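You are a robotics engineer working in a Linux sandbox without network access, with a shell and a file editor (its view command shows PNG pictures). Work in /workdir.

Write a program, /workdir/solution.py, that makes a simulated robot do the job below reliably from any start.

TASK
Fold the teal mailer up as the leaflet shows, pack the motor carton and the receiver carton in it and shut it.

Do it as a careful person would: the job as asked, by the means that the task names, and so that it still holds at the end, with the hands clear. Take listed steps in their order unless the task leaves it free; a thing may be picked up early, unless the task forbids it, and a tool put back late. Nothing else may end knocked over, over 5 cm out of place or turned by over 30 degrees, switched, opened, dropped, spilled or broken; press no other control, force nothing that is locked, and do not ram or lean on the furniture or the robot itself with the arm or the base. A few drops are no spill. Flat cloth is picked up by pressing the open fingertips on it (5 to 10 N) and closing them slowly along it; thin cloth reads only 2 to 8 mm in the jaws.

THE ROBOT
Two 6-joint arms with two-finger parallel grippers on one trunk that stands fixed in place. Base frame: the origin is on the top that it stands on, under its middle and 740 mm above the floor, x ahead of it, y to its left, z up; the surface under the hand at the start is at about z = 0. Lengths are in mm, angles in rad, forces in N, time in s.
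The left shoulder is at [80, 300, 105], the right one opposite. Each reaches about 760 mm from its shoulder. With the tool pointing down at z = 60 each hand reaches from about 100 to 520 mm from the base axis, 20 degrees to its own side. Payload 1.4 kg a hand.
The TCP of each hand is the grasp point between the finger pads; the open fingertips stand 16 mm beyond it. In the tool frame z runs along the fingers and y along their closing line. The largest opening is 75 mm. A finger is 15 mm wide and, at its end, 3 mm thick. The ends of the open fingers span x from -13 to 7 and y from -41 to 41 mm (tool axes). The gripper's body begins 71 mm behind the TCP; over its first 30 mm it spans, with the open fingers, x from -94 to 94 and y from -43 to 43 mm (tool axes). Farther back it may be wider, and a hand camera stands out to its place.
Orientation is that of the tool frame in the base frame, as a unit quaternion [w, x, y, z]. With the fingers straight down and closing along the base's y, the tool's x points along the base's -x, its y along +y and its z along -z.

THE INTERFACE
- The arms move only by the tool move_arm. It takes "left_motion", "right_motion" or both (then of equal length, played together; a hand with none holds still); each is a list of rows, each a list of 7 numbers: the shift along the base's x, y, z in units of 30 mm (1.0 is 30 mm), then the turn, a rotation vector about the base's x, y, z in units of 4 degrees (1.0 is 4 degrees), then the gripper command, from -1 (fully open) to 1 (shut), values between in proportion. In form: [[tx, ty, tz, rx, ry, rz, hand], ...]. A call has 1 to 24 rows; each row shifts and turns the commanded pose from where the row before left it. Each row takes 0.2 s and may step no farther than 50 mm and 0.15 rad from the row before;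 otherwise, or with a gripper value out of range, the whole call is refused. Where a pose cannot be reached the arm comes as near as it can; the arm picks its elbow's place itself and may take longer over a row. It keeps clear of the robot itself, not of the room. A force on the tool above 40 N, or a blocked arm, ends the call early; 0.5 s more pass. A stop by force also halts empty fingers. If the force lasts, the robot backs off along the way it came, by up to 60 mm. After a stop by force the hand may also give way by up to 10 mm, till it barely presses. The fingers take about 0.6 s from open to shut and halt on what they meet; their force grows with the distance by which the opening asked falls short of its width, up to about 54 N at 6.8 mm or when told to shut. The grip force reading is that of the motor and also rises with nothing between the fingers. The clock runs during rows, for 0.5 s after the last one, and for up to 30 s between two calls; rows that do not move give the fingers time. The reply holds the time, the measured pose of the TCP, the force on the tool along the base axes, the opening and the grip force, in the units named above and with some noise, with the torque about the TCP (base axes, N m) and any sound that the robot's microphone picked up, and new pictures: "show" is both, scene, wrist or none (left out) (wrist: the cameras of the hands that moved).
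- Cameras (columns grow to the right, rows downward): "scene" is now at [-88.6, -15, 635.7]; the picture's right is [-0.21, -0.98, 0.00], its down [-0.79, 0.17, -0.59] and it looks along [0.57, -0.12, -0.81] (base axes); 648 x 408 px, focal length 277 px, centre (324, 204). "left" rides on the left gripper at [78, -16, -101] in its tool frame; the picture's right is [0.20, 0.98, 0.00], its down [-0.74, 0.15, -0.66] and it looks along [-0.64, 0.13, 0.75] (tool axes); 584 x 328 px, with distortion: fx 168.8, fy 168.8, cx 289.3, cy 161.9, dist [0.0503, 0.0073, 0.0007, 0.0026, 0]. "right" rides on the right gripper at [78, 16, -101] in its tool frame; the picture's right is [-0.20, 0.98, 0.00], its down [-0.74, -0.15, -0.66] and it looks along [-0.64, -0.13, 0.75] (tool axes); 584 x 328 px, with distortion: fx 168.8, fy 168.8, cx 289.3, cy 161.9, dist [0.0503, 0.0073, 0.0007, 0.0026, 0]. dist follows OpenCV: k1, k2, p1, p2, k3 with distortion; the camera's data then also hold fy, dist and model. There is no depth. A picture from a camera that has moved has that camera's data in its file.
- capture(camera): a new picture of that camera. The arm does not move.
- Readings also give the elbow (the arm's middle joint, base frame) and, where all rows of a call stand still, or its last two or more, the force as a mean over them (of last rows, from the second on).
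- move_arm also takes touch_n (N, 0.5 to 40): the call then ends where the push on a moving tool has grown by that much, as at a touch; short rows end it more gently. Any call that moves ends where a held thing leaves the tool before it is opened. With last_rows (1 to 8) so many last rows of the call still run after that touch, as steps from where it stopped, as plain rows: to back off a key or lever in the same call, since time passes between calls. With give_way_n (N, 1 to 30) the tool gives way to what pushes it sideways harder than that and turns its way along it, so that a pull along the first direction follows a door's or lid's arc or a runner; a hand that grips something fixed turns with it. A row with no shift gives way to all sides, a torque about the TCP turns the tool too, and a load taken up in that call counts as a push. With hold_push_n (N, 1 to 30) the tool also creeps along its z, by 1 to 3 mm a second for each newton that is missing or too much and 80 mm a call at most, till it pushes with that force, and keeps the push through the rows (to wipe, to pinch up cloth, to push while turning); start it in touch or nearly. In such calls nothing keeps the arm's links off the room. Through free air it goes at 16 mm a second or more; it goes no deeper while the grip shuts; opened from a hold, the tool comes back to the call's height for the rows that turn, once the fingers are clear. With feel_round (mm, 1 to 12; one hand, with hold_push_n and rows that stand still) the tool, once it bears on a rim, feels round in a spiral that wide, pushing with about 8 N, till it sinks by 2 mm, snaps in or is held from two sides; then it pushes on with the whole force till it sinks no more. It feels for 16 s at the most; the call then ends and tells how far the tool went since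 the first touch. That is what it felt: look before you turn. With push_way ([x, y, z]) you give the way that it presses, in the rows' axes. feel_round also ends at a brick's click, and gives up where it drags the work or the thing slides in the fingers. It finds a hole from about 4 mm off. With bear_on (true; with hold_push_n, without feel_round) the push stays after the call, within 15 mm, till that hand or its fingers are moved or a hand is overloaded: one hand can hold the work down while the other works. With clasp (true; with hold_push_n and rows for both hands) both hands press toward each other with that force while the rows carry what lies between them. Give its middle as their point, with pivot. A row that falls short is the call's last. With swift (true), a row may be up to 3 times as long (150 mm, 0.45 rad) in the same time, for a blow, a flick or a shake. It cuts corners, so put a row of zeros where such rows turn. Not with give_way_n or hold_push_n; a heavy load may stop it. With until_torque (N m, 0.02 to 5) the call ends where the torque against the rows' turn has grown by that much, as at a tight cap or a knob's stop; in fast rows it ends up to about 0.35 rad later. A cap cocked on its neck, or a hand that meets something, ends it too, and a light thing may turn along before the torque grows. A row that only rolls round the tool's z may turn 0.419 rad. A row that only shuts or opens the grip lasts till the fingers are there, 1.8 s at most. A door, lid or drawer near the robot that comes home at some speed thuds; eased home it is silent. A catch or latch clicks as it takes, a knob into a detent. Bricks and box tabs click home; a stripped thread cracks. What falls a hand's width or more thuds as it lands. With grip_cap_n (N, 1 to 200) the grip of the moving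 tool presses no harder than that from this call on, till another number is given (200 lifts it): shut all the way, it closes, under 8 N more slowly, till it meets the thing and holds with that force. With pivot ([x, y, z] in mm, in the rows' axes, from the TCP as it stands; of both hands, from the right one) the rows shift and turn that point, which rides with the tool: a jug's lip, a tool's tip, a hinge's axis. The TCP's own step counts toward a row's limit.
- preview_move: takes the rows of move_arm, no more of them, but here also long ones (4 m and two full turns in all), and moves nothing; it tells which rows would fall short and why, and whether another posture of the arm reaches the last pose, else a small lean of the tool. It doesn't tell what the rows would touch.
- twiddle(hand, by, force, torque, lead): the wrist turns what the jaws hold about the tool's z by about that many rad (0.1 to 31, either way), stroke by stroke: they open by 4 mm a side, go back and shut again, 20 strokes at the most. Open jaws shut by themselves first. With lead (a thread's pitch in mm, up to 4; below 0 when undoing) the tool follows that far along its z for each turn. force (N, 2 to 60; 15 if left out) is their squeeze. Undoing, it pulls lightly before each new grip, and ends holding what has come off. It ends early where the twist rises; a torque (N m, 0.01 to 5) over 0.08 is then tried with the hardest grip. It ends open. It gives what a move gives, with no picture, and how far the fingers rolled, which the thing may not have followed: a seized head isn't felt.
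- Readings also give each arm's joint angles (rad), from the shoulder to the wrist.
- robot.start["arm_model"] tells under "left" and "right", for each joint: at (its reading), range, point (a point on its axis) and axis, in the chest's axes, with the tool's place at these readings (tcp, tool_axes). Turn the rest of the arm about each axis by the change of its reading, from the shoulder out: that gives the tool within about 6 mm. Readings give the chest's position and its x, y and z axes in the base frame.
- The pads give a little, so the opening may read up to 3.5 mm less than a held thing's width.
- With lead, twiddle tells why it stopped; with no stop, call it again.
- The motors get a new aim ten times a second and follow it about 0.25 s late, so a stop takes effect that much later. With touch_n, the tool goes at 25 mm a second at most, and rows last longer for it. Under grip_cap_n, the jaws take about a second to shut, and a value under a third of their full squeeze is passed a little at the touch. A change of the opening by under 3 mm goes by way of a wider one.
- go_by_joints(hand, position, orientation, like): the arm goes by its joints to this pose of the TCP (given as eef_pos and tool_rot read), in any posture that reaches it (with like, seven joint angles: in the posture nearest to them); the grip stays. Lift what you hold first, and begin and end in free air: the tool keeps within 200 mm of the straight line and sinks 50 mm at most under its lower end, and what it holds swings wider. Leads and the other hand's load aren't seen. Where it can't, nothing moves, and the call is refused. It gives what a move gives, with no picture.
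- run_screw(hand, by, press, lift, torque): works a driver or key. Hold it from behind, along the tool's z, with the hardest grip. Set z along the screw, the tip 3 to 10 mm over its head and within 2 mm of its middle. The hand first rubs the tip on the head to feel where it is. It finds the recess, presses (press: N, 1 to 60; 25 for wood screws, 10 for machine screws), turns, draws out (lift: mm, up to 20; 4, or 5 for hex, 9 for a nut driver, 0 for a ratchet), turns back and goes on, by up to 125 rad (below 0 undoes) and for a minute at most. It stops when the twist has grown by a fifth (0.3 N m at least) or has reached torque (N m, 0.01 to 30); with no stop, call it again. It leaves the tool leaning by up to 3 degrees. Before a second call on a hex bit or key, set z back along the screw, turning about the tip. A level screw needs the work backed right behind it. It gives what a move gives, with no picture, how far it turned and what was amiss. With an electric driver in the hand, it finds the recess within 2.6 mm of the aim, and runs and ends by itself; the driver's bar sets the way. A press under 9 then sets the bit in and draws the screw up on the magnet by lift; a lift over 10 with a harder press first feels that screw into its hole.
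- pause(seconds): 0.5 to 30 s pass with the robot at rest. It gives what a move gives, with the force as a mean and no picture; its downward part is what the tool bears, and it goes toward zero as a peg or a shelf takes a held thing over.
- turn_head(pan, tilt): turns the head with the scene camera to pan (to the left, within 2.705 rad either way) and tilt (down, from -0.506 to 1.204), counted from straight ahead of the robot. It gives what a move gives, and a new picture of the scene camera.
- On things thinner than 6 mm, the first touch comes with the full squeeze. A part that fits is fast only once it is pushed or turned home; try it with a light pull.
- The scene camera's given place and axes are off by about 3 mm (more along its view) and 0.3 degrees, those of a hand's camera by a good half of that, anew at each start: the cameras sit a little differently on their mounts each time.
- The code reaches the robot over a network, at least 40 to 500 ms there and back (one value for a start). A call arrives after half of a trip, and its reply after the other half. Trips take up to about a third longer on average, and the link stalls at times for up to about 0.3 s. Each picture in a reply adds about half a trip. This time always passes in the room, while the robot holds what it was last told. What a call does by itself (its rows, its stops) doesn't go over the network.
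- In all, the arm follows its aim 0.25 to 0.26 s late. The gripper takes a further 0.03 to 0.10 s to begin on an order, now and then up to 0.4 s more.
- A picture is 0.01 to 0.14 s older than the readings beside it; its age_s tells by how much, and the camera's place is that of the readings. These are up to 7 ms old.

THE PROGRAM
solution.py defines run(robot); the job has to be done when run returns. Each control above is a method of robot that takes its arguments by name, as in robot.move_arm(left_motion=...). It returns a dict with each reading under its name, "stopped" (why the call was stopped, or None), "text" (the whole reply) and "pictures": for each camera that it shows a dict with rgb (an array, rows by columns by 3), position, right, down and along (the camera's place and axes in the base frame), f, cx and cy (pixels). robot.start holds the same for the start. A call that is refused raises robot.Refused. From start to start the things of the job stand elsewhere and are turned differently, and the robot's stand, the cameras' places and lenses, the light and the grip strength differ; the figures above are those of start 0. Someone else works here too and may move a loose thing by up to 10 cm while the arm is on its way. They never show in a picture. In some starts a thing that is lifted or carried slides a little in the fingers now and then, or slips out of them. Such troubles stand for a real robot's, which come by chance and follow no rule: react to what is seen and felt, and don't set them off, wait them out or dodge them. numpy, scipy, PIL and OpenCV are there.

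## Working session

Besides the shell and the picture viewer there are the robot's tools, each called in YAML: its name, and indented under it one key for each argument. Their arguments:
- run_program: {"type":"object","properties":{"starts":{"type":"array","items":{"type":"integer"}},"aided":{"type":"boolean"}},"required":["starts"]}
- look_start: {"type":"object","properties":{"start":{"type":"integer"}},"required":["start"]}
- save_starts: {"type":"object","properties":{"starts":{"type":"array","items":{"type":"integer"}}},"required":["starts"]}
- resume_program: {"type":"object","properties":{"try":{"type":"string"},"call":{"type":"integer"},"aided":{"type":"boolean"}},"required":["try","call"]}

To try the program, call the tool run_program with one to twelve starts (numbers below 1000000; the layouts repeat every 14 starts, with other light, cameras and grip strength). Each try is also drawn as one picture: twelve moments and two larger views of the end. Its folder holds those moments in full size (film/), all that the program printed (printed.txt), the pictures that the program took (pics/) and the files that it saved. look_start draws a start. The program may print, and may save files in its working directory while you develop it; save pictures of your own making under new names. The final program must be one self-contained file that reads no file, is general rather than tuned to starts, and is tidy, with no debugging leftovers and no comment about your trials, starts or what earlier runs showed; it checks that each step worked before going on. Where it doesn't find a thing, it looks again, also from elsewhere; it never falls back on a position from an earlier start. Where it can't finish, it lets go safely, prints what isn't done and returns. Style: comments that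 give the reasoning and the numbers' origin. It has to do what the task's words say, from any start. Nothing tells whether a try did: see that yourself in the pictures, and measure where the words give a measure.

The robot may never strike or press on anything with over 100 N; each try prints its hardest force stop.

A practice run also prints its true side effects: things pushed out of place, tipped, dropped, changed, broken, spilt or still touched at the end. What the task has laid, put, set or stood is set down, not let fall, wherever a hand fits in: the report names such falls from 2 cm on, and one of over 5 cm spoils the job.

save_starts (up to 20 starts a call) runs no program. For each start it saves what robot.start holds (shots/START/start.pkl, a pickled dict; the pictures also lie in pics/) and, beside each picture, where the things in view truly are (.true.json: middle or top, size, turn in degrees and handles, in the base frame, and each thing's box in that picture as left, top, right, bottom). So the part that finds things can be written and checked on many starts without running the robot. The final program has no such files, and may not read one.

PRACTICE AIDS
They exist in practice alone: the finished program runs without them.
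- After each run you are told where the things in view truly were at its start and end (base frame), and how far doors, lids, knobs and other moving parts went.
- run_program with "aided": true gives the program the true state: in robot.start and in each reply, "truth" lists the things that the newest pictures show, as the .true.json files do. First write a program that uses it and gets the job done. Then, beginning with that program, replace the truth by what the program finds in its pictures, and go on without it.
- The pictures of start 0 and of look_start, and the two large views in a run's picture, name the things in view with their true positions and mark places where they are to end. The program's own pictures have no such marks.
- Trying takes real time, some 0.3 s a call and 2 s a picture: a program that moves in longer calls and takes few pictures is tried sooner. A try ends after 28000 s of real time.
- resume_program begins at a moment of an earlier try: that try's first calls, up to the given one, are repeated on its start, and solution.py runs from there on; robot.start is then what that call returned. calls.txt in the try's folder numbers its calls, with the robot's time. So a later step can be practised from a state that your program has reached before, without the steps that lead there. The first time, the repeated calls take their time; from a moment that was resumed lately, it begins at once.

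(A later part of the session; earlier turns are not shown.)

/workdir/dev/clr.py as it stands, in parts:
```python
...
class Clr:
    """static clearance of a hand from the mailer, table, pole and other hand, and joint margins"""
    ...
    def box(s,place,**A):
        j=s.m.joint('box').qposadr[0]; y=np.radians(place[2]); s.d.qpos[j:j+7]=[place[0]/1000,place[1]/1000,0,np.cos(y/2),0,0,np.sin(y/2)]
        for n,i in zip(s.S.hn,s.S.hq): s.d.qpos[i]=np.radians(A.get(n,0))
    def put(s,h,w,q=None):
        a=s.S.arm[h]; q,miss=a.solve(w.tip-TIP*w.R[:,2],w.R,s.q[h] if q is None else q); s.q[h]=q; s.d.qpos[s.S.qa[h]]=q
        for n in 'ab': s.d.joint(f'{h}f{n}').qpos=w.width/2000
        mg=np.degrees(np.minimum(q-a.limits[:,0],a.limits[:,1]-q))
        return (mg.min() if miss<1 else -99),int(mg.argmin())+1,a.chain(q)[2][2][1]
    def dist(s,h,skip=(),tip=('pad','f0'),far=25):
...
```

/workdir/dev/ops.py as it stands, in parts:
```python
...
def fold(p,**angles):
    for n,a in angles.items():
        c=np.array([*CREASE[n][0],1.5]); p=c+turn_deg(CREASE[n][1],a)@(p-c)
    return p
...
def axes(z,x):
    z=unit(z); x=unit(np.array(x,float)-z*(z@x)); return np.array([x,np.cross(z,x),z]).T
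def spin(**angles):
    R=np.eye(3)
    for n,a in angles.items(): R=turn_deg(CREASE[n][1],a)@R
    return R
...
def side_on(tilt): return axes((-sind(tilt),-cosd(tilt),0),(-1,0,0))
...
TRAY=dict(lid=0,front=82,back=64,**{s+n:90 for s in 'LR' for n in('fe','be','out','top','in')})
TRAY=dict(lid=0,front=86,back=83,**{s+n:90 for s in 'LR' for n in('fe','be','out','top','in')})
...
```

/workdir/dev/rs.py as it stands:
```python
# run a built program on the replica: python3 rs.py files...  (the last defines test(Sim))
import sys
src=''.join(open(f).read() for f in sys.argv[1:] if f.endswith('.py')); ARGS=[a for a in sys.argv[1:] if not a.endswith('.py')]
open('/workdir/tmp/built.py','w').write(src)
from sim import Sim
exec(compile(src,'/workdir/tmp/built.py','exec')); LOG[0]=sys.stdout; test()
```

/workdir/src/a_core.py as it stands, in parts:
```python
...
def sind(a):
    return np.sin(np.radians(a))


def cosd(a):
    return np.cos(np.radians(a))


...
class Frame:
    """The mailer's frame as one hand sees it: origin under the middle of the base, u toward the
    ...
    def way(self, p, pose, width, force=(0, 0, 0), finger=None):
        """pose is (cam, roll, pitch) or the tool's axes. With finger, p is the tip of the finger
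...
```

```bash
cd /workdir/dev; cat sim.py; cat clr.py
```

```text
import os,sys,pickle,numpy as np,mujoco,cv2
from scipy.spatial import ConvexHull
from scipy.spatial.transform import Rotation as Rot
sys.path.insert(0,'/workdir/src')
from a_core import Arm,turn,turn_between,JOINTS
# box frame here: u toward lid, v left.  name:(parent,hinge point,axis,polygon)
def panels():
    P={}
    rect=lambda u0,u1,v0,v1:[(u0,v0),(u1,v0),(u1,v1),(u0,v1)]
    P['base']=(None,(0,0),None,rect(-49,49,-83,83),0)
    P['front']=('base',(-49,0),(0,1,0),rect(-109.5,-49,-80,80),160)
    P['back']=('base',(49,0),(0,-1,0),rect(49,110,-80,80),160)
    P['lid']=('back',(110,0),(0,-1,0),rect(110,203.5,-72.5,72.5),145)
    h=[(203.5,67.3),(238,67),(247,64),(253.5,58.5),(257.5,51),(259,42)]
    P['tuck']=('lid',(203.5,0),(0,-1,0),h+[(u,-v) for u,v in h[::-1]],134)
    for n,s in(('L',1),('R',-1)):
        m=lambda pts:[(u,s*v) for u,v in pts]
        ear=[(52,80),(107.3,80),(106.5,100.5),(91.5,124.3),(57,124.3),(52.5,120)]
        P[n+'fe']=('front',(0,s*79.7),(s,0,0),m([(-u,v) for u,v in ear]),55)
        P[n+'be']=('back',(0,s*79.7),(s,0,0),m(ear),55)
        P[n+'out']=('base',(0,s*83.3),(s,0,0),m(rect(-49.8,49.8,83.3,144.3)),98)
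        P[n+'top']=(n+'out',(0,s*144.3),(s,0,0),m(rect(-45.8,45.8,144.3,151)),92)
        P[n+'in']=(n+'top',(0,s*151),(s,0,0),m([(-45.8,151),(45.8,151),(42.8,209.8),(-42.8,209.8)]),92)
        P[n+'wing']=('lid',(0,s*71.4),(s,0,0),m([(113,71.5),(115,80.8),(118.6,90.5),(125.3,100.5),(132.6,108.5),(146.6,119.8),(154.3,124),(179,124),(197.5,72.5)]),85)
    return P
PAN=panels()
MY=1.3; MU=0.38
f3=lambda v:' '.join(f'{x/1000:.6f}' for x in np.ravel(v))
def cyl(a,b,r,n=10):
    a=np.array(a,float);b=np.array(b,float);d=b-a;d/=np.linalg.norm(d);e=np.cross(d,[.3,.5,.8]);e/=np.linalg.norm(e);f=np.cross(d,e)
    return np.array([p+r*(np.cos(t)*e+np.sin(t)*f) for p in(a,b) for t in np.arange(n)*2*np.pi/n])
def box(x0,x1,y0,y1,z0,z1): return np.array([(x,y,z) for x in(x0,x1) for y in(y0,y1) for z in(z0,z1)],float)
SEC=[(15.5,-4,3,3),(0,-13,7,6),(-15,-28,7,11),(-30,-48,8,17),(-45,-88,8,23),(-65,-90,10,25)]
class Sim:
    class Refused(Exception): pass
    def __init__(s,place=(230,0,0),edge=305,cartons=((220,330,0),(220,-380,0)),err=None,start=6,angles=None):
        d0=pickle.load(open(f'/workdir/shots/{start}/start.pkl','rb')); s.am=d0['arm_model']
        s.arm={h:Arm(s.am[h],np.array([0,0,105.])) for h in('left','right')}
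        s.err=err or {h:np.zeros(6) for h in s.arm}
        s.mesh={}; A=[]
        def G(name,V,col,extra=''):
            s.mesh[name]=(np.array(V,float),col); A.append(f'<mesh name="{name}" vertex="{f3(V)}"/>')
            return f'<geom name="{name}" type="mesh" mesh="{name}" {extra}/>'
        W=G('table',box(-300,edge,-700,450,-30,0),(190,205,210),'friction="1" contype="1" conaffinity="14"').replace('type="mesh" mesh="table"',f'type="box" pos="{f3([edge/2-150,-125,-15])}" size="{f3([edge/2+150,575,15])}"')+G('pole',cyl((0,0,40),(0,0,500),20),(120,90,90),'contype="1" conaffinity="14"')
        act=''
        for h,a in s.arm.items():
            ct='contype="2" conaffinity="13"' if h=='left' else 'contype="4" conaffinity="11"'
            T=lambda V:a.tcp+np.asarray(V,float)@a.R.T; pt,ax=a.points,a.axes; sg=-1 if h=='left' else 1
            out=-a.R[:,0]; k=(70,70,70); wh=(225,225,225)
            geo=[[('l1',cyl(pt[0]*[1,1,0]+[0,0,25],pt[1]+[-10,0,30],48),k)],[('l2',cyl(pt[1],pt[2],33),wh)],[('l3',cyl(pt[2]+[0,0,50],pt[3],26),wh),('el',cyl(pt[2]+[0,-40,20],pt[2]+[0,40,20],55),k)],
             [('l4',cyl(pt[3]-ax[3]*40,pt[3]+ax[3]*40,32),k),('m5',cyl(T([-72,0,-175]),T([-132,0,-175]),36),k)],[('m6',cyl(T([-44,0,-143]),T([-44,0,-200]),29),k)],
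             [('body',cyl(T([-44,0,-80]),T([-44,0,-143]),29),k),('rail',T(box(-92,12,-43,43,-83,-65)),k),('mot',T(box(-90,-70,-18,18,-106,-83)),k),('stalk',cyl(T([-20,0,-119]),T([85,16*sg,-114]),7,6),k),('cam',T(cyl([78,16*sg,-101],[96,19*sg,-122],19,6)),k)]]
            x=''
            for i in range(6):
                x+=f'<body name="{h}{i}" gravcomp="1"><inertial pos="{f3(pt[min(i+1,5)])}" mass="{[.5,1,1,.4,.4,.5][i]}" diaginertia=".002 .002 .002"/><joint name="{h}{i}" pos="{f3(pt[i])}" axis="{f3(ax[i]*1000)}" ref="{a.at[i]}" armature="{[.03,.03,.03,.004,.004,.004][i]}" damping="{[5,5,5,1,1,1][i]}" frictionloss="{[.35,.84,.9,.11,.087,.05][i]}" solreffriction="0.004 1" solimpfriction="0.99 0.999 0.001"/>'
                for n,V,c in geo[i]: x+=G(h+'_'+n,V,c,ct)
                act+=f'<position name="{h}{i}" joint="{h}{i}" kp="{[80,80,80,10,10,10][i]}"/>'
            for n,y in(('a',1),('b',-1)):
                x+=f'<body name="{h}f{n}" gravcomp="1"><inertial pos="{f3(a.tcp)}" mass=".1" diaginertia="1e-4 1e-4 1e-4"/><joint name="{h}f{n}" type="slide" axis="{f3(a.R[:,1]*y*1000)}" armature="0.5" damping="120"/>'
                for j in range(5):
                    V=[(xx,y*yy,z-(1.5 if j==0 and z>10 else 0)) for z,x0,x1,t in SEC[j:j+2] for xx in(x0,x1) for yy in(1.0 if j==0 else 1.6,t+0.6)]
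                    x+=G(f'{h}_f{n}{j}',T(V),(60,60,60),ct+' friction="0.3"')
                x+=G(f'{h}_pad{n}',T([(xx,y*yy,z) for z,x0,x1 in((15.7,-4,3),(-20,-22,7)) for xx in(x0,x1) for yy in(0,2.5)]),(30,30,140),ct+' friction="1.1" priority="2" condim="4"').replace(f'type="mesh" mesh="{h}_pad{n}"',f'type="box" pos="{f3(T([-0.5,y*1.5,4]))}" xyaxes="{f3(a.R.T[:2]*1000)}" size="{f3([4.5,1.5,11.7])}"')+'</body>'
                act+=f'<position name="{h}f{n}" joint="{h}f{n}" kp="16000" forcerange="-30 30"/>'
            W+=x+'</body>'*6
        def pan(n):
            par,hp,axis,poly,wid=PAN[n]; V=[(u,v,z) for u,v in poly for z in(0,3)]
            x=f'<body name="{n}"'+(f' pos="{f3([place[0],place[1],0])}" euler="0 0 {np.radians(place[2])}"><freejoint name="box"/>' if par is None else f'><joint name="{n}" pos="{f3([*hp,1.5])}" axis="{f3(np.array(axis)*1000)}" range="{-0.52 if n[1:] in("fe","be") else -1.6} {2.58 if n in("front","back") else 3.08}" armature="5e-5" damping="{wid*1.5e-5}" frictionloss="{0.13*MY*wid/1000}" solreffriction="0.004 1" solimpfriction="0.99 0.999 0.001"/>')
            g=G(n,V,(150,160,30),f'density="170" friction="{MU}" priority="1" contype="8" conaffinity="15"')
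            if n in('base','front','back','lid') or n[1:] in('out','top'): V=np.array(V); g=g.replace(f'type="mesh" mesh="{n}"',f'type="box" pos="{f3(V.mean(0))}" size="{f3(np.ptp(V,axis=0)/2)}"')
            x+=g
            return x+''.join(pan(c) for c in PAN if PAN[c][0]==n)+'</body>'
        W+=pan('base')
        for n,c,sz,col in(('receiver',cartons[0],(35,23,17),(200,90,30)),('motor',cartons[1],(31,22,20),(40,120,240))):
            W+=f'<body name="{n}" pos="{f3([c[0],c[1],c[3] if len(c)>3 else 0])}" euler="0 0 {np.radians(c[2])}"><freejoint/>'+G(n,box(-sz[0],sz[0],-sz[1],sz[1],0,sz[2]),col,'mass="0.04" friction="0.4" priority="1" contype="8" conaffinity="15"')+'</body>'
        ex=''.join(f'<exclude body1="{n}out" body2="{n}in"/>' for n in 'LR')
        eq=''.join(f'<joint joint1="{h}fa" joint2="{h}fb" solref="0.004 1"/>' for h in s.arm)
        xml=f'<mujoco><compiler angle="radian"/><option timestep="0.002" integrator="implicitfast" cone="elliptic" impratio="20"><flag multiccd="enable"/></option><default><geom solref="0.006 1" solimp="0.95 0.99 0.001"/></default><asset>{"".join(A)}</asset><worldbody>{W}</worldbody><contact>{ex}</contact><equality>{eq}</equality><actuator>{act}</actuator></mujoco>'
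        s.m=m=mujoco.MjModel.from_xml_string(xml); s.d=d=mujoco.MjData(m); j=m.joint('box').dofadr[0]; m.dof_armature[j:j+6]=[.1,.1,.1,4e-4,4e-4,4e-4]; mujoco.mj_setConst(m,d)
        s.hn=[n for n in PAN if PAN[n][0]]; s.hj=np.array([m.joint(n).id for n in s.hn]); s.hq=m.jnt_qposadr[s.hj]; s.My=np.array([MY*PAN[n][4]/1000 for n in s.hn]); s.peak=np.zeros(len(s.hn)); s.low=np.zeros(len(s.hn))
        for n,a in (angles or {}).items(): i=s.hn.index(n); d.qpos[s.hq[i]]=np.radians(a); s.peak[i]=np.radians(a+7)/0.6*(a>0)
        s.qa={h:[m.joint(f'{h}{i}').qposadr[0] for i in range(6)] for h in s.arm}; s.ua={h:[m.actuator(f'{h}{i}').id for i in range(6)] for h in s.arm}
        s.cq={}; s.cmd={}; s.w={}
        for h,a in s.arm.items():
            s.cq[h]=a.at.copy(); s.cmd[h]=a.pose(a.at); s.w[h]=75.; d.qpos[s.qa[h]]=a.at+s.err[h]; d.ctrl[s.ua[h]]=a.at+s.err[h]
            for n in 'ab': d.joint(f'{h}f{n}').qpos=.0375; d.actuator(f'{h}f{n}').ctrl=.0375
        s.faces={}
        for n,(V,c) in s.mesh.items():
            Hh=ConvexHull(V); fs={}
            for sim,e in zip(Hh.simplices,Hh.equations): fs.setdefault(tuple(np.round(e,2)),set()).update(sim)
            out=[]
            for e,idx in fs.items():
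                idx=list(idx); nrm=np.array(e[:3]); Q=V[idx]-V[idx].mean(0); a=Q[0]/np.linalg.norm(Q[0]); out.append((np.array(idx)[np.argsort(np.arctan2(Q@np.cross(nrm,a),Q@a))],nrm))
            s.faces[n]=out
        s.gn=[m.geom(i).name for i in range(m.ngeom)]; s.frames=[]; s.touch={}; s.latched={'L':False,'R':False}; s.cap=54
        s.advance(0.3,{}); s.start=dict(s.reply(),arm_model=s.am)
    def crease(s):
        q=s.d.qpos[s.hq]; s.peak=np.maximum(s.peak,q); y=np.radians(15)
        rest=np.clip(np.minimum(s.peak-y,0.6*s.peak-0.25),0,9); k=0.87*s.My/np.maximum(s.peak-rest,y)
        s.m.jnt_stiffness[s.hj]=k; s.m.qpos_spring[s.hq]=rest
        for n in 'LR':
            i=[s.hn.index(n+x) for x in('out','top','in')]
            if not s.latched[n] and abs(q[i[0]]-1.57)<.15 and q[i[1]]+q[i[2]]>3.06: s.latched[n]=True; s.touch['click '+n]=1
            if s.latched[n]: s.m.dof_frictionloss[[s.m.joint(x).dofadr[0] for x in('front','back')]]=0.07
            if s.latched[n]: s.m.jnt_stiffness[s.hj[i]]=2; s.m.qpos_spring[s.hq[i]]=1.571
    def advance(s,T,tg):
        d=s.d; n=int(T/0.01+.5); u0=d.ctrl.copy(); u1=u0.copy(); f=np.zeros(6)
        for h,q in tg.items(): u1[s.ua[h]]=q+s.err[h]
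        for i in range(n):
            for h in s.arm:
                d.ctrl[s.ua[h]]=(u0+(u1-u0)*(i+1)/n)[s.ua[h]]
                for c in 'ab': a=d.actuator(f'{h}f{c}'); a.ctrl+=np.clip((s.w[h]/2000 if s.w[h]>0.1 else -.0034)-a.ctrl,-.000625,.000625)
            s.crease(); mujoco.mj_step(s.m,d,5)
            if i%5==4:
                F={}
                for j,(a,b) in enumerate(d.contact.geom):
                    a,b=sorted((s.gn[a],s.gn[b]),key=lambda x:'_' not in x)
                    if '_' in a:
                        mujoco.mj_contactForce(s.m,d,j,f); k=(a[0]+a[a.index('_'):]).replace('pada','pad').replace('padb','pad').replace('_fa','_f').replace('_fb','_f')+'/'+b; F[k]=F.get(k,0)+f[0]
                for k,v in F.items(): s.touch[k]=max(s.touch.get(k,0),v)
    def place(s):
        b=s.d.body('base'); R=b.xmat.reshape(3,3); return np.array([*b.xpos[:2]*1000,np.degrees(np.arctan2(R[1,0],R[0,0]))]),np.degrees(np.arccos(min(1,R[2,2])))
    def angles(s): return dict(zip(s.hn,np.degrees(s.d.qpos[s.hq])))
    def reply(s):
        r={'stopped':None,'text':'','t':s.d.time,'chest position':[0,0,105.],'pictures':{}}
        for h,a in s.arm.items():
            q=s.d.qpos[s.qa[h]]-s.err[h]; p,R=a.pose(q); x,y,z,w=Rot.from_matrix(R).as_quat()
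            r.update({h+'_eef_pos':p,h+'_tool_rot':[w,x,y,z],h+'_joint angles':[q[0],q[1],0,*q[2:]],h+'_width':max(0,round(2000*s.d.joint(h+'fa').qpos[0],1))})
        return r
    def move_arm(s,left_motion=None,right_motion=None,grip_cap_n=None,**kw):
        M={h:v for h,v in(('left',left_motion),('right',right_motion)) if v}
        for h in M:
            if grip_cap_n:
                for c in 'ab': s.m.actuator(f'{h}f{c}').forcerange=np.array([-1,1])*min(54,grip_cap_n)
        for i in range(len(next(iter(M.values())))):
            for h,rows in M.items():
                r=np.array(rows[i]); p,R=s.cmd[h]; s.cmd[h]=(p+30*r[:3],turn(np.radians(4*r[3:6]))@R); s.cq[h]=s.arm[h].solve(*s.cmd[h],s.cq[h])[0]; s.w[h]=(1-r[6])*37.5
            s.advance(0.2,{h:s.cq[h] for h in M}); s.snap()
        s.advance(0.3,{}); s.snap(); return s.reply()
    def turn_head(s,**k): return s.reply()
    def capture(s,**k): return s.reply()
    def pause(s,seconds): s.advance(seconds,{}); return s.reply()
    def snap(s): s.frames.append((s.d.time,s.d.xpos.copy()*1000,s.d.xmat.copy()))
    def save(s): return (s.d.qpos.copy(),s.d.ctrl.copy(),s.d.time,s.peak.copy(),dict(s.latched),dict(s.cq),dict(s.cmd),dict(s.w))
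    def load(s,x):
        s.d.qpos[:],s.d.ctrl[:],s.d.time,s.peak,s.latched,s.cq,s.cmd,s.w=x; s.crease(); mujoco.mj_forward(s.m,s.d); s.start=dict(s.reply(),arm_model=s.am)
    def render(s,fr,az,el,c=(230,0,70),sc=1.0,size=(380,300),hide=()):
        t,xp,xm=fr; al=-np.array([np.cos(np.radians(el))*np.cos(np.radians(az)),np.cos(np.radians(el))*np.sin(np.radians(az)),np.sin(np.radians(el))]); ri=np.array([-np.sin(np.radians(az)),np.cos(np.radians(az)),0]); dn=np.cross(al,ri); C=np.array([ri,dn,al])
        w,h=size; im=np.full((h,w,3),255,np.uint8); Z=np.full((h,w),1e9); L=np.array([-.4,.3,.85])
        for n,(V,col) in s.mesh.items():
            if n=='pole' or n[-3:] in('_l1','_l2','_el','_l3') or any(n.startswith(x) for x in hide): continue
            b=s.m.geom(n).bodyid[0]; R=xm[b].reshape(3,3); X=(V@R.T+xp[b]-c)@C.T*sc+[w/2,h/2,0]
            for idx,nr in s.faces[n]:
                nw=R@nr; nc=C@nw
                if nc[2]>-0.02: continue
                Q=X[idx]; x0,y0=np.maximum(np.floor(Q[:,:2].min(0)).astype(int),0); x1,y1=np.minimum(np.ceil(Q[:,:2].max(0)).astype(int)+1,[w,h])
                if x1<=x0 or y1<=y0: continue
                mk=np.zeros((y1-y0,x1-x0),np.uint8); pts=np.round((Q[:,:2]-[x0,y0])*16).astype(np.int32); cv2.fillConvexPoly(mk,pts,1,8,4); cv2.polylines(mk,[pts],True,2,1,8,4)
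                yy,xx=np.mgrid[y0:y1,x0:x1]; z=np.clip(Q[0,2]-(nc[0]*(xx-Q[0,0])+nc[1]*(yy-Q[0,1]))/nc[2],Q[:,2].min(),Q[:,2].max()); k=(mk>0)&(z<Z[y0:y1,x0:x1]); Z[y0:y1,x0:x1][k]=z[k]
                cc=np.clip(np.array(col)*(0.85+0.35*(nw@L))+25,0,255); im[y0:y1,x0:x1][k]=cc; im[y0:y1,x0:x1][k&(mk==2)]=cc*0.6
        cv2.putText(im,f'{t:.1f}',(2,12),0,0.45,(0,0,255),1); return im
    def film(s,times,views,out='/workdir/tmp/m.png',cols=4,**k):
        T=np.array([f[0] for f in s.frames]); ims=[s.render(s.frames[np.abs(T-t).argmin()],*v,**k) for t in times for v in views]
        ims+=[ims[0]*0]*(-len(ims)%cols); cv2.imwrite(out,np.vstack([np.hstack(ims[i:i+cols]) for i in range(0,len(ims),cols)]))
if __name__=='__main__':
    import time
    s=Sim(); t=time.time(); s.move_arm(left_motion=[[-.3,-.7,0,0,0,0,1]]*10); print(time.time()-t,s.place(),s.angles(),s.touch); s.film([2.6],[(180,40),(90,5)],cols=2,sc=0.8)
import mujoco
class Clr:
    """static clearance of a hand from the mailer, table, pole and other hand, and joint margins"""
    def __init__(s,edge=400):
        s.S=S=Sim(place=HOME,edge=edge,cartons=((100,600,0),(100,-600,0))); s.m,s.d=S.m,S.d; s.q={}
        s.G={h:[i for i,n in enumerate(S.gn) if n.startswith(h+'_')] for h in HANDS}
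        s.P=[i for i,n in enumerate(S.gn) if '_' not in n and n not in('receiver','motor')]
        for h in HANDS: s.q[h]=S.arm[h].at.copy(); s.put(h,Frame(HOME,h).way((-20,235,110),(150,20,10),0)); 
        s.q0={h:s.q[h].copy() for h in HANDS}
    def box(s,place,**A):
        j=s.m.joint('box').qposadr[0]; y=np.radians(place[2]); s.d.qpos[j:j+7]=[place[0]/1000,place[1]/1000,0,np.cos(y/2),0,0,np.sin(y/2)]
        for n,i in zip(s.S.hn,s.S.hq): s.d.qpos[i]=np.radians(A.get(n,0))
    def put(s,h,w,q=None):
        a=s.S.arm[h]; q,miss=a.solve(w.tip-TIP*w.R[:,2],w.R,s.q[h] if q is None else q); s.q[h]=q; s.d.qpos[s.S.qa[h]]=q
        for n in 'ab': s.d.joint(f'{h}f{n}').qpos=w.width/2000
        mg=np.degrees(np.minimum(q-a.limits[:,0],a.limits[:,1]-q))
        return (mg.min() if miss<1 else -99),int(mg.argmin())+1,a.chain(q)[2][2][1]
    def dist(s,h,skip=(),tip=('pad','f0'),far=25):
        mujoco.mj_kinematics(s.m,s.d); gn=s.S.gn; best=(far,''); X=s.d.geom_xpos; r=s.m.geom_rbound
        for i in s.G[h]:
            n=gn[i].split('_')[1]; n=n[:3] if n.startswith('pad') else 'f'+n[2] if n[:2] in('fa','fb') else n
            if n in('l1','l2'): continue
            for j in s.P+s.G[OTHER[h]]:
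                if n in tip and gn[j] in skip: continue
                if np.linalg.norm(X[i]-X[j])>r[i]+r[j]+far/1000: continue
                x=mujoco.mj_geomDistance(s.m,s.d,i,j,far/1000,None)*1000
                if n in('pad','f0','f1'): x=x*2.5 if x>0 else x
                if x<best[0]: best=(x,n+'/'+gn[j])
        return best
```

```bash
cd /workdir/runs; grep -n "^def tuck" -A32 054_start6/solution.py; grep -n "^def shut" -A28 056_start6/solution.py; grep -n "^def wing" -A14 055_start6/solution.py; tail -25 054_start6/solution.py; cat 054_start6/log.txt
```

```text
561:def tuck(s,h,peak=170,twist=94,tilt=55,hold=24,v=12):
562-    H=s.H; f=s.f(h); o=OTHER[h]; g=s.f(o); A=dict(lid=s.angle('lid'),back=s.angle('back')); r=46
563-    def G(w,out=0,F=(0,0,0)): return g.way(fold((158+out*sind(hold),60+out*cosd(hold),1.5),**A),spin(**A)@side_on(hold),w,F)
564-    def T(a,w,out=0):
565-        B=dict(tuck=a,**A)
566-        return f.way(fold((203.5+34+out*sind(tilt),v+out*cosd(tilt),1.5),**B),spin(**B)@side_on(tilt),w)
567-    aside=lambda w,d:Way(w.tip+f.axes@d,w.R,w.width)
568-    H.go({o:[G(55,90),G(55)]},step=25)
569-    H.go({o:G(0)},rest=2)
570-    H.go({h:[aside(T(0,50),[0,150,-50]),aside(T(0,50),[0,90,-10]),aside(T(0,50),[0,50,0]),T(0,50)]},step=25)
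571-    H.go({h:T(0,0)},rest=2)
572-    H.go({h:[T(a,0) for a in np.linspace(0,twist,10)[1:]]},step=20,rest=1)
573-    H.go({h:[T(a,0) for a in np.linspace(twist,48,5)[1:]]+[T(48,30),T(48,30),T(48,30,40)]},step=20)
574-    a0=s.angle('tuck'); push=lambda a:3.8*ramp(a,[a0,a0+40],[0,1])*np.array([-cosd(a)*(a<90),0,-sind(a)])
575-    def W(a,out=0,w=None,load=1):
576-        off=1.5+3*max(cosd(a),0); n=r*sind(a)-off*cosd(a)
577-        if w is None: w=60 if a<100 else min(60,n+ramp(a,[100,125],[12,1.5]))
578-        return f.way(fold((203.5+r*cosd(a)+off*sind(a)+out,v+out,1.5+n+load*ramp(a,[a0,a0+25,100],[0,5,0])),**A),spin(**A)@side_on(tilt),w,load*push(a),finger=(-1,0,0))
579-    H.go({h:[W(a0,25),W(a0-8)]},step=20)
580-    for b,c in((a0,80),(80,115)):
581-        S=np.linspace(b,c,5); H.go({h:[W(a) for a in S],o:[G(0,F=-push(a)*[1,1,0]) for a in S]},step=20,rest=1)
582-    H.go({h:[W(a) for a in np.linspace(115,peak,8)]},step=8,rest=2); H.look()
583-    H.go({h:[W(a,w=72,load=0) for a in np.linspace(peak-20,85,4)]+[W(85,20,72,0),aside(W(85,20,72,0),[0,90,0])]},step=15)
584-    H.go({o:[G(55),G(55),G(55),G(55,90)]},step=25)
585-def wing(s,h,peak=165,b=90,tilt=24):
586-    H=s.H; f=s.f(h); r=40; b0=s.angle('back')
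587-    def W(a,b=b,out=0,w=None):
588-        off=1.5+3*max(cosd(a),0); n=r*sind(a)-off*cosd(a)
589-        F=0
590-        if w is None: w=60 if a<100 else min(60,n+ramp(a,[100,130],[12,1.5])); F=2.4*(b>80)
591-        return f.way(fold((154,71.4+r*cosd(a)+off*sind(a)+out,1.5+n+ramp(a,[0,30,90,130],[0,8,5,0])),back=b),spin(back=90)@side_on(tilt),w,(-F*max(cosd(a),0),-F*sind(a),0),finger=(-1,0,0))
592-    H.go({h:[W(0,b0-12,60),W(0,b0-12)]},step=25)
593-    H.go({h:[W(0,x) for x in np.linspace(b0-12,b,4)]+[W(a) for a in np.linspace(0,100,9)]},step=12,rest=1)
602:def shut(s,h,v=6,tilt=60,t=128,r=74):
603-    H=s.H; f=s.f(h); b0=s.angle('back'); l0=s.angle('lid')
604-    def W(l,b=91,lean=None,w=None,F=(0,0,0),behind=0,up=0):
605-        A=dict(lid=l,back=b); lean=l+b-90 if lean is None else lean
606-        p=fold((110+r,v,-behind),**A); R=spin(back=90+lean)@side_on(tilt)
607-        if w is None:
608-            q=fold((203.5,v,0),tuck=t,**A); n=spin(tuck=t,**A)[:,2]; w=(q-p)@n/(spin(back=90+lean)[:,2]@n)
609-        return f.way(p+[0,0,up],R,w,F,finger=(1,0,0))
610-    w0=W(l0,b0,0,42,behind=14,up=40)
611-    H.go({h:[Way(w0.tip+f.axes@[0,130,-20],w0.R,42),w0]},step=25)
612-    H.go({h:[W(l0,b0,0,42,behind=14,up=18),W(l0,b0,0,42,(0,0,-2.5),14),W(l0,b0,0,None,(0,0,-4))]},step=8,rest=1)
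613-    push=lambda l:ramp(l,[0,15,35,60],[(0,0,-5),(-1,0,-5),(-.5,0,-3.5),(0,0,-2.5)])
614-    H.go({h:[W(l,F=push(l)) for l in np.linspace(5,35,5)]},step=10,rest=1); H.look()
615-    H.go({h:[W(l,lean=min(l,42),F=push(l)) for l in np.linspace(40,68,6)]},step=8,rest=1); H.look()
616-    H.go({h:[W(l,lean=k,w=w,F=(0,0,-3)) for l,k,w in((70,30,26),(73,15,36),(77,0,45))]},step=8,rest=1); H.look()
617-    H.go({h:[W(l,lean=0,w=45,F=(0,0,-3)) for l in(82,89)]+[W(89,lean=0,w=45,F=(0,0,-12))]},step=5,rest=2); H.look()
618-    H.go({h:[W(89,lean=0,w=45),W(89,lean=0,w=45,up=30)]},step=6); H.look(); H.go({h:W(89,lean=0,w=45,up=100)}); H.look()
619-Job.shut=shut
620-def flaps(J):
621-    J.t2=J.H.reading['t']; J.shut('right')
622-def run(robot):
623-    H=DevHands(robot,DQ6,('055_start6',209)); J=Job(H)
624-    try:
625-        H.look(); flaps(J)
626-    except GiveUp as e: log('GIVEUP',e)
627-def test():
628-    S=Sim(place=(243,-64,6),edge=400,angles=dict(TRAY,tuck=92,Lwing=90,Rwing=90)); H=DevHands(S); J=Job(H)
629-    try:
630-        J.park(); flaps(J)
588:def wing(s,h,peak=165,b=90,tilt=24):
589-    H=s.H; f=s.f(h); r=40; b0=s.angle('back')
590-    def W(a,b=b,out=0,w=None):
591-        off=1.5+3*max(cosd(a),0); n=r*sind(a)-off*cosd(a)
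592-        F=0
593-        if w is None: w=60 if a<100 else min(60,n+ramp(a,[100,130],[12,1.5])); F=2.4*(b>80)
594-        return f.way(fold((154,71.4+r*cosd(a)+off*sind(a)+out,1.5+n+ramp(a,[0,30,90,130],[0,8,5,0])),back=b),spin(back=90)@side_on(tilt),w,(-F*max(cosd(a),0),-F*sind(a),0),finger=(-1,0,0))
595-    H.go({h:[W(0,b0-12,60),W(0,b0-12)]},step=25)
596-    H.go({h:[W(0,x) for x in np.linspace(b0-12,b,4)]+[W(a) for a in np.linspace(0,100,9)]},step=12,rest=1)
597-    H.go({h:[W(a) for a in np.linspace(100,peak,8)]},step=8,rest=2); H.look()
598-    H.go({h:[W(a,w=72) for a in np.linspace(peak-20,85,4)]+[W(85,out=70,w=72)]},step=15)
599-Job.reseat=reseat; Job.tuck=tuck; Job.wing=wing
600-TRAY=dict(lid=0,front=82,back=64,**{s+n:90 for s in 'LR' for n in('fe','be','out','top','in')})
601-TRAY=dict(lid=0,front=86,back=83,**{s+n:90 for s in 'LR' for n in('fe','be','out','top','in')})
602-def shut(s,h,back=89,v=15,lean=18):
        p=fold((172,v,-1),lid=l,back=back); a,b=(fold((203.5+r,v,0),tuck=t,lid=l,back=back) for r in(0,55))
        return p[0]-(a+(b-a)*(p[2]-a[2])/(b[2]-a[2]))[0]
    w0=W(l0,b0,out=9,up=45)
    H.go({h:[Way(w0.tip+f.axes@[0,120,0],w0.R,OPEN),w0,W(l0,b0,out=9)]},step=25)
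    H.go({h:[W(l0,b0)]+[W(l,F=2.5) for l in np.linspace(8,40,5)]},step=12,rest=1); H.look()
    H.go({h:[W(40,w=w,F=2.5) for w in np.linspace(OPEN,gap(40,113),5)]},step=12,rest=1); H.look()
    H.go({h:[W(l,w=gap(l,113),F=2.5) for l in np.linspace(40,68,8)]},step=5,rest=1); H.look()
    H.go({h:[W(68,w=60,F=2.5)]*2+[W(l,w=60,F=3) for l in np.linspace(68,91,5)]+[W(91,w=60,F=10)]},step=5,rest=2); H.look()
    H.go({h:[W(91,w=60),W(91,w=60,up=50)]},step=8); H.look(); H.go({h:W(91,w=60,up=110)}); s.release(o,110); s.park(); H.look()
Job.shut=shut
def flaps(J):
    J.t0=J.H.reading['t']; J.tuck('right'); J.park(); J.H.look()
    J.hold_front('left',10,(245,-10,-12),90); J.wing('right'); J.park(['right']); J.let_go('left'); J.park()
    J.hold_front('right',10,(245,-60,6),90); J.wing('left'); J.park(['left']); J.let_go('right'); J.park(); J.t2=J.H.reading['t']; J.H.look()
def run(robot):
    H=DevHands(robot,DQ6,('052_start6',159)); J=Job(H)
    try:
        H.look(); J.hold_front('right',2,(245,-10,0),86); J.let_go('right'); J.park(); flaps(J)
    except GiveUp as e: log('GIVEUP',e)
def test():
    S=Sim(place=(242,-15,0),edge=400,angles=TRAY); H=DevHands(S); J=Job(H)
    try:
        J.park(); flaps(J)
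    except GiveUp as e: log('GIVEUP',e)
    S.film(np.linspace(J.t0+5,J.t0+24,12),[(100,10)],c=(250,-20,150),sc=1.0,hide=('left',))
     [236. -54.   8.] tilt 0 front=88 Lbe=89 Lin=99 Lout=90 Ltop=80 Rbe=89 Rfe=89 Rin=99 Rwing=3 Rout=90 Rtop=80 
#161 t396.7 r [-51.7  48.8  34.6] err [-1.2  0.8 -1.9] F [-0.1  0.3  1.7] w 36.0
     [236. -54.   8.] tilt 0 back=83 
#162 t398.5 r [-50.6  49.8  33.1] err [-1.1  1.6 -3.4] F [-0.4  0.4  2.9] w 2.4
     [235. -54.   8.] tilt 0  
#163 t400.7 r [-51.1  48.1  35. ] err [-3.7  2.1 -1.4] F [ 0.6 -0.1 -1.7] w 2.4
     [241. -12.   0.] tilt 1  
#165 t403.8 r [-47.6  47.6  96.3] err [-1.  -0.2 -0.1] F [ 0.3 -0.1 -0.2] w 36.4
     [241. -11.  -1.] tilt 0  
#166 t406.8 l [-30.3 226.1 109.8] err [-0.4  0.5 -0.2] F [-0.1 -0.4 -1. ] w 0.0
#166 t406.8 r [-24.3 242.9 108.4] err [-2.5 -1.6 -1.6] F [0.6 1.3 2.8] w 0.0
#167 t411.1 l [ 61.1  59.4 107.6] err [-1.3 -0.6 -2.1] F [-0.1  1.1  0.4] w 54.7
#168 t413.1 l [ 64.4  57.9 107.3] err [-1.  -1.  -2.4] F [-0.2  1.6  0.7] w 2.4
     [239. -11.   0.] tilt 0  
#169 t417.6 r [ 74.4  11.6 190. ] err [-0.8 -1.7  1.4] F [0.1 0.4 0.4] w 50.3
     [238. -11.   0.] tilt 0  
#170 t419.4 r [ 72.9  11.3 190.3] err [-2.3 -2.   1.7] F [0.4 0.5 0.6] w 2.0
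#171 t424.3 r [ 36.2  16.  159.3] err [-1.   2.   2.6] F [ 4.5 -2.9 -0.1] w 2.0
     [238.  -9.  -1.] tilt 3 Lwing=2 lid=3 tuck=93 
#172 t428.2 r [ 23.9  36.7 206.7] err [-1.   0.3  1.3] F [ 1.3 -0.9 -1.1] w 29.9
     [240. -10.   0.] tilt 2 tuck=48 
#173 t431.2 r [ 76.1  13.  190.7] err [-1.2 -1.3 -1.3] F [0.1 0.7 1. ] w 59.8
     [240. -10.   0.] tilt 2  
#174 t433.4 r [ 59.8  11.2 163. ] err [ 6.9 -1.8 -4. ] F [-1.5  0.9 -0.9] w 59.8
#174 t433.4 l [ 65.5  58.8 107.2] err [ 1.2 -0.3 -2.5] F [-0.1  1.1  0.4] w 2.4
     [239. -10.  -1.] tilt 1 lid=2 tuck=90 
#175 t435.6 r [ 45.9  15.9 131.6] err [-3.7  2.9 -7.6] F [ 0.5  0.6 -0. ] w 47.6
#175 t435.6 l [ 65.3  58.4 107.2] err [ 1.  -0.7 -2.5] F [-0.7  1.7  0.8] w 2.4
     [239. -10.  -1.] tilt 1 tuck=126 
#176 t438.6 r [ 58.3  13.8 115. ] err [-3.2  0.9  4.4] F [ 0.8 -1.3 -2.9] w 12.6
     [238. -10.  -1.] tilt 1 tuck=167 
     [238. -10.  -1.] tilt 1  
#178 t443.5 r [ 58.  122.6 180.4] err [-1.7 -0.4 -1.2] F [0.6 0.5 1.9] w 71.7
     [241. -11.   0.] tilt 0 Lwing=-0 tuck=92 
#179 t446.3 l [ 68.7 140.5 143.4] err [-0.7 -0.5 -2.6] F [0.3 1.2 1.2] w 55.4
     [241. -11.   0.] tilt 0  
#180 t449.6 l [-28.4 225.7 109.2] err [-2.4 -0.3 -0.8] F [0.5 0.6 1.8] w 0.0
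#180 t449.6 r [-27.9 243.9 110.8] err [-1.9 -0.1  0.8] F [ 0.2 -0.2 -0.4] w 0.0
#182 t453.9 l [-50.4  47.6  33.6] err [ 0.2 -0.4 -2.8] F [-0.1  0.4  2.1] w 36.0
#183 t455.8 l [-46.5  48.6  33.3] err [ 0.2 -0.3 -3.1] F [-0.2  0.4  2.3] w 2.4
     [238. -11.   1.] tilt 0  
#184 t458.1 l [-45.6  50.7  32.5] err [ 0.5  1.5 -4. ] F [-0.6  0.3 -7.4] w 2.4
     [243. -10. -11.] tilt 0  
#186 t462.7 r [115.5 111.1  97.3] err [-1.4 -0.3 -2.2] F [-0.2  1.2  0.9] w 59.8
#187 t466.9 r [ 35.6  63.  106.5] err [-0.  -1.4 -0. ] F [-0.3  0.2  1.3] w 51.7
     [241. -10. -13.] tilt 1 front=90 Rwing=108 
  TEXT ['stopped in row 10 (right hand): the held thing left the tool; the commanded pose is now the measured one']
#189 t471.0 r [ 43.3  45.  108.5] err [4.1 1.2 2. ] F [ 0.  -3.5 -1.8] w 13.6
     [247.  -2.  -8.] tilt 1 lid=-1 Rwing=161 tuck=85 
     [247.  -2.  -8.] tilt 1  
#191 t475.1 r [ 33.6 157.3 105.5] err [ 1.2 -0.1 -1. ] F [ 0.1 -0.2 -0.3] w 72.1
     [247.  -1.  -9.] tilt 1 back=91 Rwing=90 
#192 t478.4 r [  7.2 255.1 110. ] err [-0.8  0.2 -0. ] F [-0.  -0.2 -0.9] w 0.0
     [247.  -2.  -9.] tilt 1  
#193 t481.4 l [-11.1  48.   95. ] err [ 0.2  3.3 -1.5] F [-0.4 -0.3  1. ] w 36.4
     [208.   1. -13.] tilt 11 tuck=72 
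#194 t484.9 l [-102.5  184.6  109.1] err [-3.7 -1.  -0.9] F [0.3 0.6 2.5] w 0.0
#194 t484.9 r [ 99.4 240.9 110.4] err [-0.5  0.6  0.4] F [-0.3 -0.4 -1.9] w 0.0
     [226.   5. -25.] tilt 0  
#195 t488.5 r [-44.6 129.7  38.2] err [-1.  -1.2  1.7] F [ 0.2  0.4 -0.9] w 36.0
     [266.  72. -31.] tilt 0 lid=1 Rwing=93 
#196 t490.3 r [-44.  130.2  35.5] err [-0.4 -0.7 -1. ] F [0.3 0.7 1. ] w 0.0
     [266.  72. -31.] tilt 0 Rwing=90 
#197 t493.5 r [ 36.4 209.4  25.1] err [ -3.3  17.6 -11.4] F [ 0.4 -0.1 -2.8] w 0.0
     [266.  72. -31.] tilt 0 tuck=92 
     [266.  72. -31.] tilt 0  
  UNREACH left [366.9 182.2 105.8] 8.8 [0.01, 0.37, 1.56, 1.48, 0.67, -1.61]
GIVEUP unreachable
```

```bash
cd /workdir/runs; cat 056_start6/log.txt; tail -20 056_start6/solution.py; cat 055_start6/log.txt | cut -c1-160
```

```text
     [243. -64.   6.] tilt 0 front=82 Lin=99 Lwing=90 Lout=90 Ltop=80 Rbe=89 Rin=99 Rwing=90 Rout=90 Rtop=80 tuck=82 
#211 t525.6 r [ 39.4   6.1 178.5] err [-2.8  0.1  2. ] F [ 0.3 -0.1 -0.2] w 42.5
     [243. -64.   6.] tilt 0 back=91 
#212 t528.3 r [ 29.9   7.8 129.5] err [-4.   2.9 -6.9] F [-0.1  0.5 -1.5] w 28.6
     [244. -65.   6.] tilt 0 lid=3 tuck=138 
#213 t531.3 r [  1.    7.8 108. ] err [-5.2  4.4 -6.8] F [ 2.  -1.5 -5.1] w 28.9
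     [231. -68.   7.] tilt 0 lid=34 tuck=142 
     [231. -68.   7.] tilt 0  
#215 t534.5 r [-11.1   7.9  86.3] err [2.7 2.6 2.5] F [ 0.3 -1.2 -4.2] w 20.1
     [229. -66.   7.] tilt 0 lid=60 tuck=153 
     [229. -66.   7.] tilt 0  
#217 t538.3 r [-25.2   7.1  77.4] err [ 6.4  2.1 -2. ] F [-1.6  0.1 -0.8] w 45.2
     [228. -66.   7.] tilt 0 lid=76 tuck=98 
     [228. -66.   7.] tilt 0  
#219 t541.8 r [-27.9   7.7  62.2] err [ 5.6  2.8 -1.7] F [-1.5  0.2 -9.3] w 45.2
     [228. -66.   7.] tilt 0 lid=92 tuck=92 
     [228. -66.   7.] tilt 0  
#221 t545.1 r [-23.6   6.2  91.7] err [ 2.6  1.9 -2.3] F [-1.1  0.3  2.1] w 45.2
     [221. -68.   6.] tilt 0 lid=63 tuck=100 
     [221. -68.   6.] tilt 0  
#223 t547.2 r [-27.6   5.8 161.8] err [-1.3  1.5 -2.2] F [-0.3  0.3  2.3] w 45.2
    push=lambda l:ramp(l,[0,15,35,60],[(0,0,-5),(-1,0,-5),(-.5,0,-3.5),(0,0,-2.5)])
    H.go({h:[W(l,F=push(l)) for l in np.linspace(5,35,5)]},step=10,rest=1); H.look()
    H.go({h:[W(l,lean=min(l,42),F=push(l)) for l in np.linspace(40,68,6)]},step=8,rest=1); H.look()
    H.go({h:[W(l,lean=k,w=w,F=(0,0,-3)) for l,k,w in((70,30,26),(73,15,36),(77,0,45))]},step=8,rest=1); H.look()
    H.go({h:[W(l,lean=0,w=45,F=(0,0,-3)) for l in(82,89)]+[W(89,lean=0,w=45,F=(0,0,-12))]},step=5,rest=2); H.look()
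    H.go({h:[W(89,lean=0,w=45),W(89,lean=0,w=45,up=30)]},step=6); H.look(); H.go({h:W(89,lean=0,w=45,up=100)}); H.look()
Job.shut=shut
def flaps(J):
    J.t2=J.H.reading['t']; J.shut('right')
def run(robot):
    H=DevHands(robot,DQ6,('055_start6',209)); J=Job(H)
    try:
        H.look(); flaps(J)
    except GiveUp as e: log('GIVEUP',e)
def test():
    S=Sim(place=(243,-64,6),edge=400,angles=dict(TRAY,tuck=92,Lwing=90,Rwing=90)); H=DevHands(S); J=Job(H)
    try:
        J.park(); flaps(J)
    except GiveUp as e: log('GIVEUP',e)
    S.film(np.linspace(J.t2+3,J.t2+17,12),[(100,10)],c=(250,-60,120),sc=1.2,hide=('left','Lwing'))
     [241. -11.   0.] tilt 0 Lbe=89 Lfe=89 Lin=99 Lout=90 Ltop=80 Rbe=89 Rfe=89 Rin=99 Rwing=3 Rout=90 Rtop=80 
#183 t454.7 l [-54.7  47.6  33.1] err [-0.8 -0.4 -3. ] F [-0.1  0.4  1.8] w 36.0
     [241. -11.   0.] tilt 0 back=83 front=87 
#184 t456.3 l [-47.   48.3  33.1] err [-1.4  1.3 -3.4] F [0.1 0.2 1.9] w 2.4
     [236. -10.   0.] tilt 0  
#185 t458.4 l [-48.4  51.5  31.1] err [-3.6  3.  -5. ] F [-0.3  0.6 -7.5] w 2.4
     [237.  -8. -11.] tilt 5  
     [237.  -8. -12.] tilt 5  
#187 t463.0 r [116.3 111.6  97.3] err [-0.8 -0.8 -2.2] F [-0.1  1.9  1.6] w 59.8
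     [237.  -7. -12.] tilt 4  
#188 t467.2 r [ 32.4  64.8 107.1] err [ 0.7 -2.1  0.6] F [-0.5  1.8  2.5] w 52.0
     [237.  -7. -12.] tilt 6 Rwing=109 
  TEXT ['stopped in row 10 (right hand): the held thing left the tool; the commanded pose is now the measured one']
#190 t471.3 r [ 43.   45.2 104.7] err [ 3.9  3.3 -1.8] F [-0.1 -4.5 -1.9] w 13.3
     [241.  -2.  -9.] tilt 1 front=82 lid=-2 Rwing=161 tuck=90 
     [241.  -2.  -9.] tilt 1  
#192 t475.2 r [ 36.  154.6 106.7] err [-0.7  1.   0.2] F [ 0.4 -2.8 -2. ] w 72.1
     [239.  -2. -11.] tilt 1 back=91 Rwing=90 
#193 t478.5 r [ 25.4 249.8 111.9] err [-0.1 -1.9  1.9] F [ 0.1  0.3 -0.9] w 0.0
     [238.  -3. -11.] tilt 1 lid=0 tuck=86 
#194 t481.3 l [-56.5  45.   95.9] err [ 1.1  2.4 -0.3] F [-0.8 -0.   1.2] w 36.4
     [238.  -3. -12.] tilt 0  
#195 t484.8 l [-67.6 207.1 110.6] err [ 0.2 -1.4  0.6] F [0.4 0.8 1.8] w 0.0
#195 t484.8 r [ 30.2 249.2 112.2] err [ 0.3 -2.   2.2] F [ 0.   0.2 -1.3] w 0.0
#196 t488.4 r [-53.4  46.5  38.2] err [ 0.5 -1.5  2.1] F [ 0.1 -0.3 -1.2] w 36.0
#197 t490.0 r [-52.4  46.7  37.9] err [ 0.1 -1.1  1.7] F [ 0.2 -0.3 -1. ] w 2.4
     [237.  -3. -12.] tilt 0  
#198 t492.9 r [-54.   48.5  35.5] err [-2.1  0.3 -0.7] F [ 0.2  0.2 -9.5] w 2.4
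     [243. -60.   6.] tilt 0  
#200 t497.5 l [103.3 111.   99.8] err [-0.8 -0.3 -4. ] F [-0.5  1.6  0.7] w 60.2
     [242. -60.   6.] tilt 0  
#201 t501.9 l [ 35.   63.7 105. ] err [ 0.5 -1.4 -1.5] F [-0.3 -0.7  0.6] w 51.3
     [241. -60.   7.] tilt 5 front=87 Lwing=102 
  TEXT ['stopped in row 9 (left hand): the held thing left the tool; the commanded pose is now the measured one']
#203 t506.5 l [ 44.   41.6 103.2] err [ 1.4  3.6 -3.3] F [-0.1 -3.1 -1.2] w 13.6
     [244. -64.   5.] tilt 1 front=82 Lwing=160 tuck=83 
     [244. -64.   5.] tilt 1  
#205 t510.5 l [ 35.1 150.5 108.9] err [-2.7 -0.8  2.4] F [0.6 0.3 0.3] w 71.4
     [243. -64.   5.] tilt 0 Lwing=90 
#206 t513.7 l [ -0.5 278.7 110. ] err [-1.9 -1.7  0. ] F [0.7 1.  1.8] w 0.0
     [243. -64.   6.] tilt 0  
#207 t516.5 r [-65.9  44.4  94. ] err [-2.4  0.2 -2.2] F [-0.1  0.3  1.6] w 35.4
     [243. -64.   6.] tilt 0 tuck=82 
#208 t519.8 l [ -0.1 278.8 110.4] err [-1.4 -1.6  0.4] F [0.5 0.7 1. ] w 0.0
#208 t519.8 r [-49.6 188.6 110.2] err [-1.8  1.6  0.2] F [-0.2 -1.4 -3.4] w 0.0
     [243. -64.   6.] tilt 0  
#210 t523.5 l [-6.  78.2 73.2] err [-1.  -0.8  1.2] F [0.1 0.3 0.9] w 0.0
#211 t526.0 l [-6.2 79.3 62.7] err [-1.2  0.3 -1.3] F [-0.4 -0.4 -9.4] w 0.0
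#212 t530.6 r [ 18.3  15.  121.2] err [-3.4  0.  -3.3] F [0.  0.4 2.1] w 75.1
#213 t533.0 r [-10.1  18.  114.7] err [4.9 4.8 2.5] F [-3.  -1.2 -3.1] w 75.1
     [235. -68.   1.] tilt 0 lid=20 
     [235. -68.   1.] tilt 0  
#215 t535.9 r [ 20.2  17.1 118.8] err [6.9 7.3 6.5] F [-2.5 -2.3 -6.8] w 55.4
     [227. -69.  -3.] tilt 1 lid=1 tuck=107 
     [227. -69.  -3.] tilt 1  
  TEXT ['stopped in row 9 (right hand): the held thing left the tool; the commanded pose is now the measured one']
#218 t541.9 r [20.3 15.6 95.5] err [17.4  2.4  6.5] F [-3.5 -1.7 -5.8] w 32.3
     [220. -68.   0.] tilt 0 lid=17 tuck=150 
     [220. -68.   0.] tilt 0  
#220 t547.0 r [11.5 13.2 76.6] err [22.8 -2.7 11.6] F [ -2.4  -2.4 -15.7] w 60.2
     [215. -68.  -3.] tilt 0 tuck=119 
     [215. -68.  -3.] tilt 0  
#222 t550.8 r [ 19.8  -1.5 112.6] err [ 2.8 -1.9 -2.4] F [-0.4  0.7  1.3] w 60.2
     [187. -77. -20.] tilt 13 Lwing=93 lid=7 tuck=130 
     [187. -77. -20.] tilt 13  
#224 t553.2 r [  8.    5.8 172.9] err [-1.8  2.3 -2. ] F [ 0.3 -0.2  1.1] w 59.8
     [193. -80.   1.] tilt 0 Lwing=90 tuck=93 
#225 t555.6 l [ 39.8  98.3 106.8] err [ 1.4  4.9 -3.2] F [-0.8 -0.2  2.6] w 0.0
     [193. -80.   1.] tilt 0  
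```

```bash
cd /workdir/dev; cat > t.py <<'EOF'
def test():
    C=Clr(); res=[]
    for place in [(241,-11,0),(245,-35,8),(245,-60,6),(250,-20,-10),(255,-40,0),(230,-30,0)]:
      f=Frame(place,'right'); g=Frame(place,'left'); A=dict(lid=0,back=86)
      for tilt in (15,25,35,45,55):
        for v in (15,30,45):
          for xs in (-1,1):
            C.q=dict(C.q0); C.box(place,**dict(TRAY,back=86))
            mL=C.put('left',g.way(fold((158,60,1.5),**A),spin(**A)@side_on(24),3))
            if v+34/np.tan(np.radians(tilt))*0<0: continue
            worst=99; wc=(99,''); top=None
            for a in (0,20,40,60,80,95,105,115,122):
                B=dict(tuck=a,**A); C.box(place,**dict(TRAY,**B))
                R=axes((-sind(tilt),-cosd(tilt),0),(xs,0,0))
                m=C.put('right',f.way(fold((203.5+30,v,1.5),**B),spin(**B)@R,3))
                d=C.dist('right',skip=('tuck',),tip=('pad','f0','f1','f2','f3'))
                if m[0]<2 or d[0]<4: break
                top=a; worst=min(worst,m[0]); wc=min(wc,d)
            if top and top>=95: print(place,tilt,v,xs,'top',top,round(worst),wc,'next',np.round(m),d,'L',np.round(mL))
EOF
python3 rs.py ../src/a_core.py devkit.py ops.py clr.py t.py
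```

```text
(241, -11, 0) 45 15 -1 top 95 4 (17.979596936287322, 'f4/tuck') next [ -20.    4. -214.] (17.98165794522747, 'f4/tuck') L [ 29.   5. 307.]
(241, -11, 0) 55 15 -1 top 95 9 (22.138533952763208, 'f4/tuck') next [ -23.    4. -189.] (22.144166317762632, 'f4/tuck') L [ 29.   5. 307.]
(241, -11, 0) 55 30 -1 top 95 6 (25, '') next [ -25.    4. -192.] (25, '') L [ 29.   5. 307.]
(241, -11, 0) 55 45 -1 top 95 3 (25, '') next [ -28.    4. -193.] (25, '') L [ 29.   5. 307.]
(245, -35, 8) 35 45 1 top 95 3 (4.118632800595736, 'f3/Rwing') next [ -10.    4. -290.] (1.6601438483975635, 'f3/Rwing') L [ 36.   3. 321.]
(250, -20, -10) 45 15 -1 top 95 6 (17.979499733629687, 'f4/tuck') next [ -20.    4. -204.] (17.9816552103314, 'f4/tuck') L [ 24.   5. 282.]
(250, -20, -10) 45 30 -1 top 95 3 (25, '') next [ -23.    4. -208.] (25, '') L [ 24.   5. 282.]
(250, -20, -10) 55 15 -1 top 95 12 (22.14136203565475, 'f4/tuck') next [ -25.    4. -177.] (22.144176782329872, 'f4/tuck') L [ 24.   5. 282.]
(250, -20, -10) 55 30 -1 top 95 9 (25, '') next [ -27.    4. -179.] (25, '') L [ 24.   5. 282.]
(250, -20, -10) 55 45 -1 top 95 6 (25, '') next [ -31.    4. -181.] (25, '') L [ 24.   5. 282.]
(255, -40, 0) 55 15 -1 top 95 4 (22.13943749964096, 'f4/tuck') next [ -26.    4. -198.] (22.138019813945473, 'f4/tuck') L [ 32.   5. 298.]
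(230, -30, 0) 55 15 -1 top 95 4 (22.140163447450266, 'f4/tuck') next [ -28.    4. -189.] (22.144144575930497, 'f4/tuck') L [ 32.   5. 311.]
```

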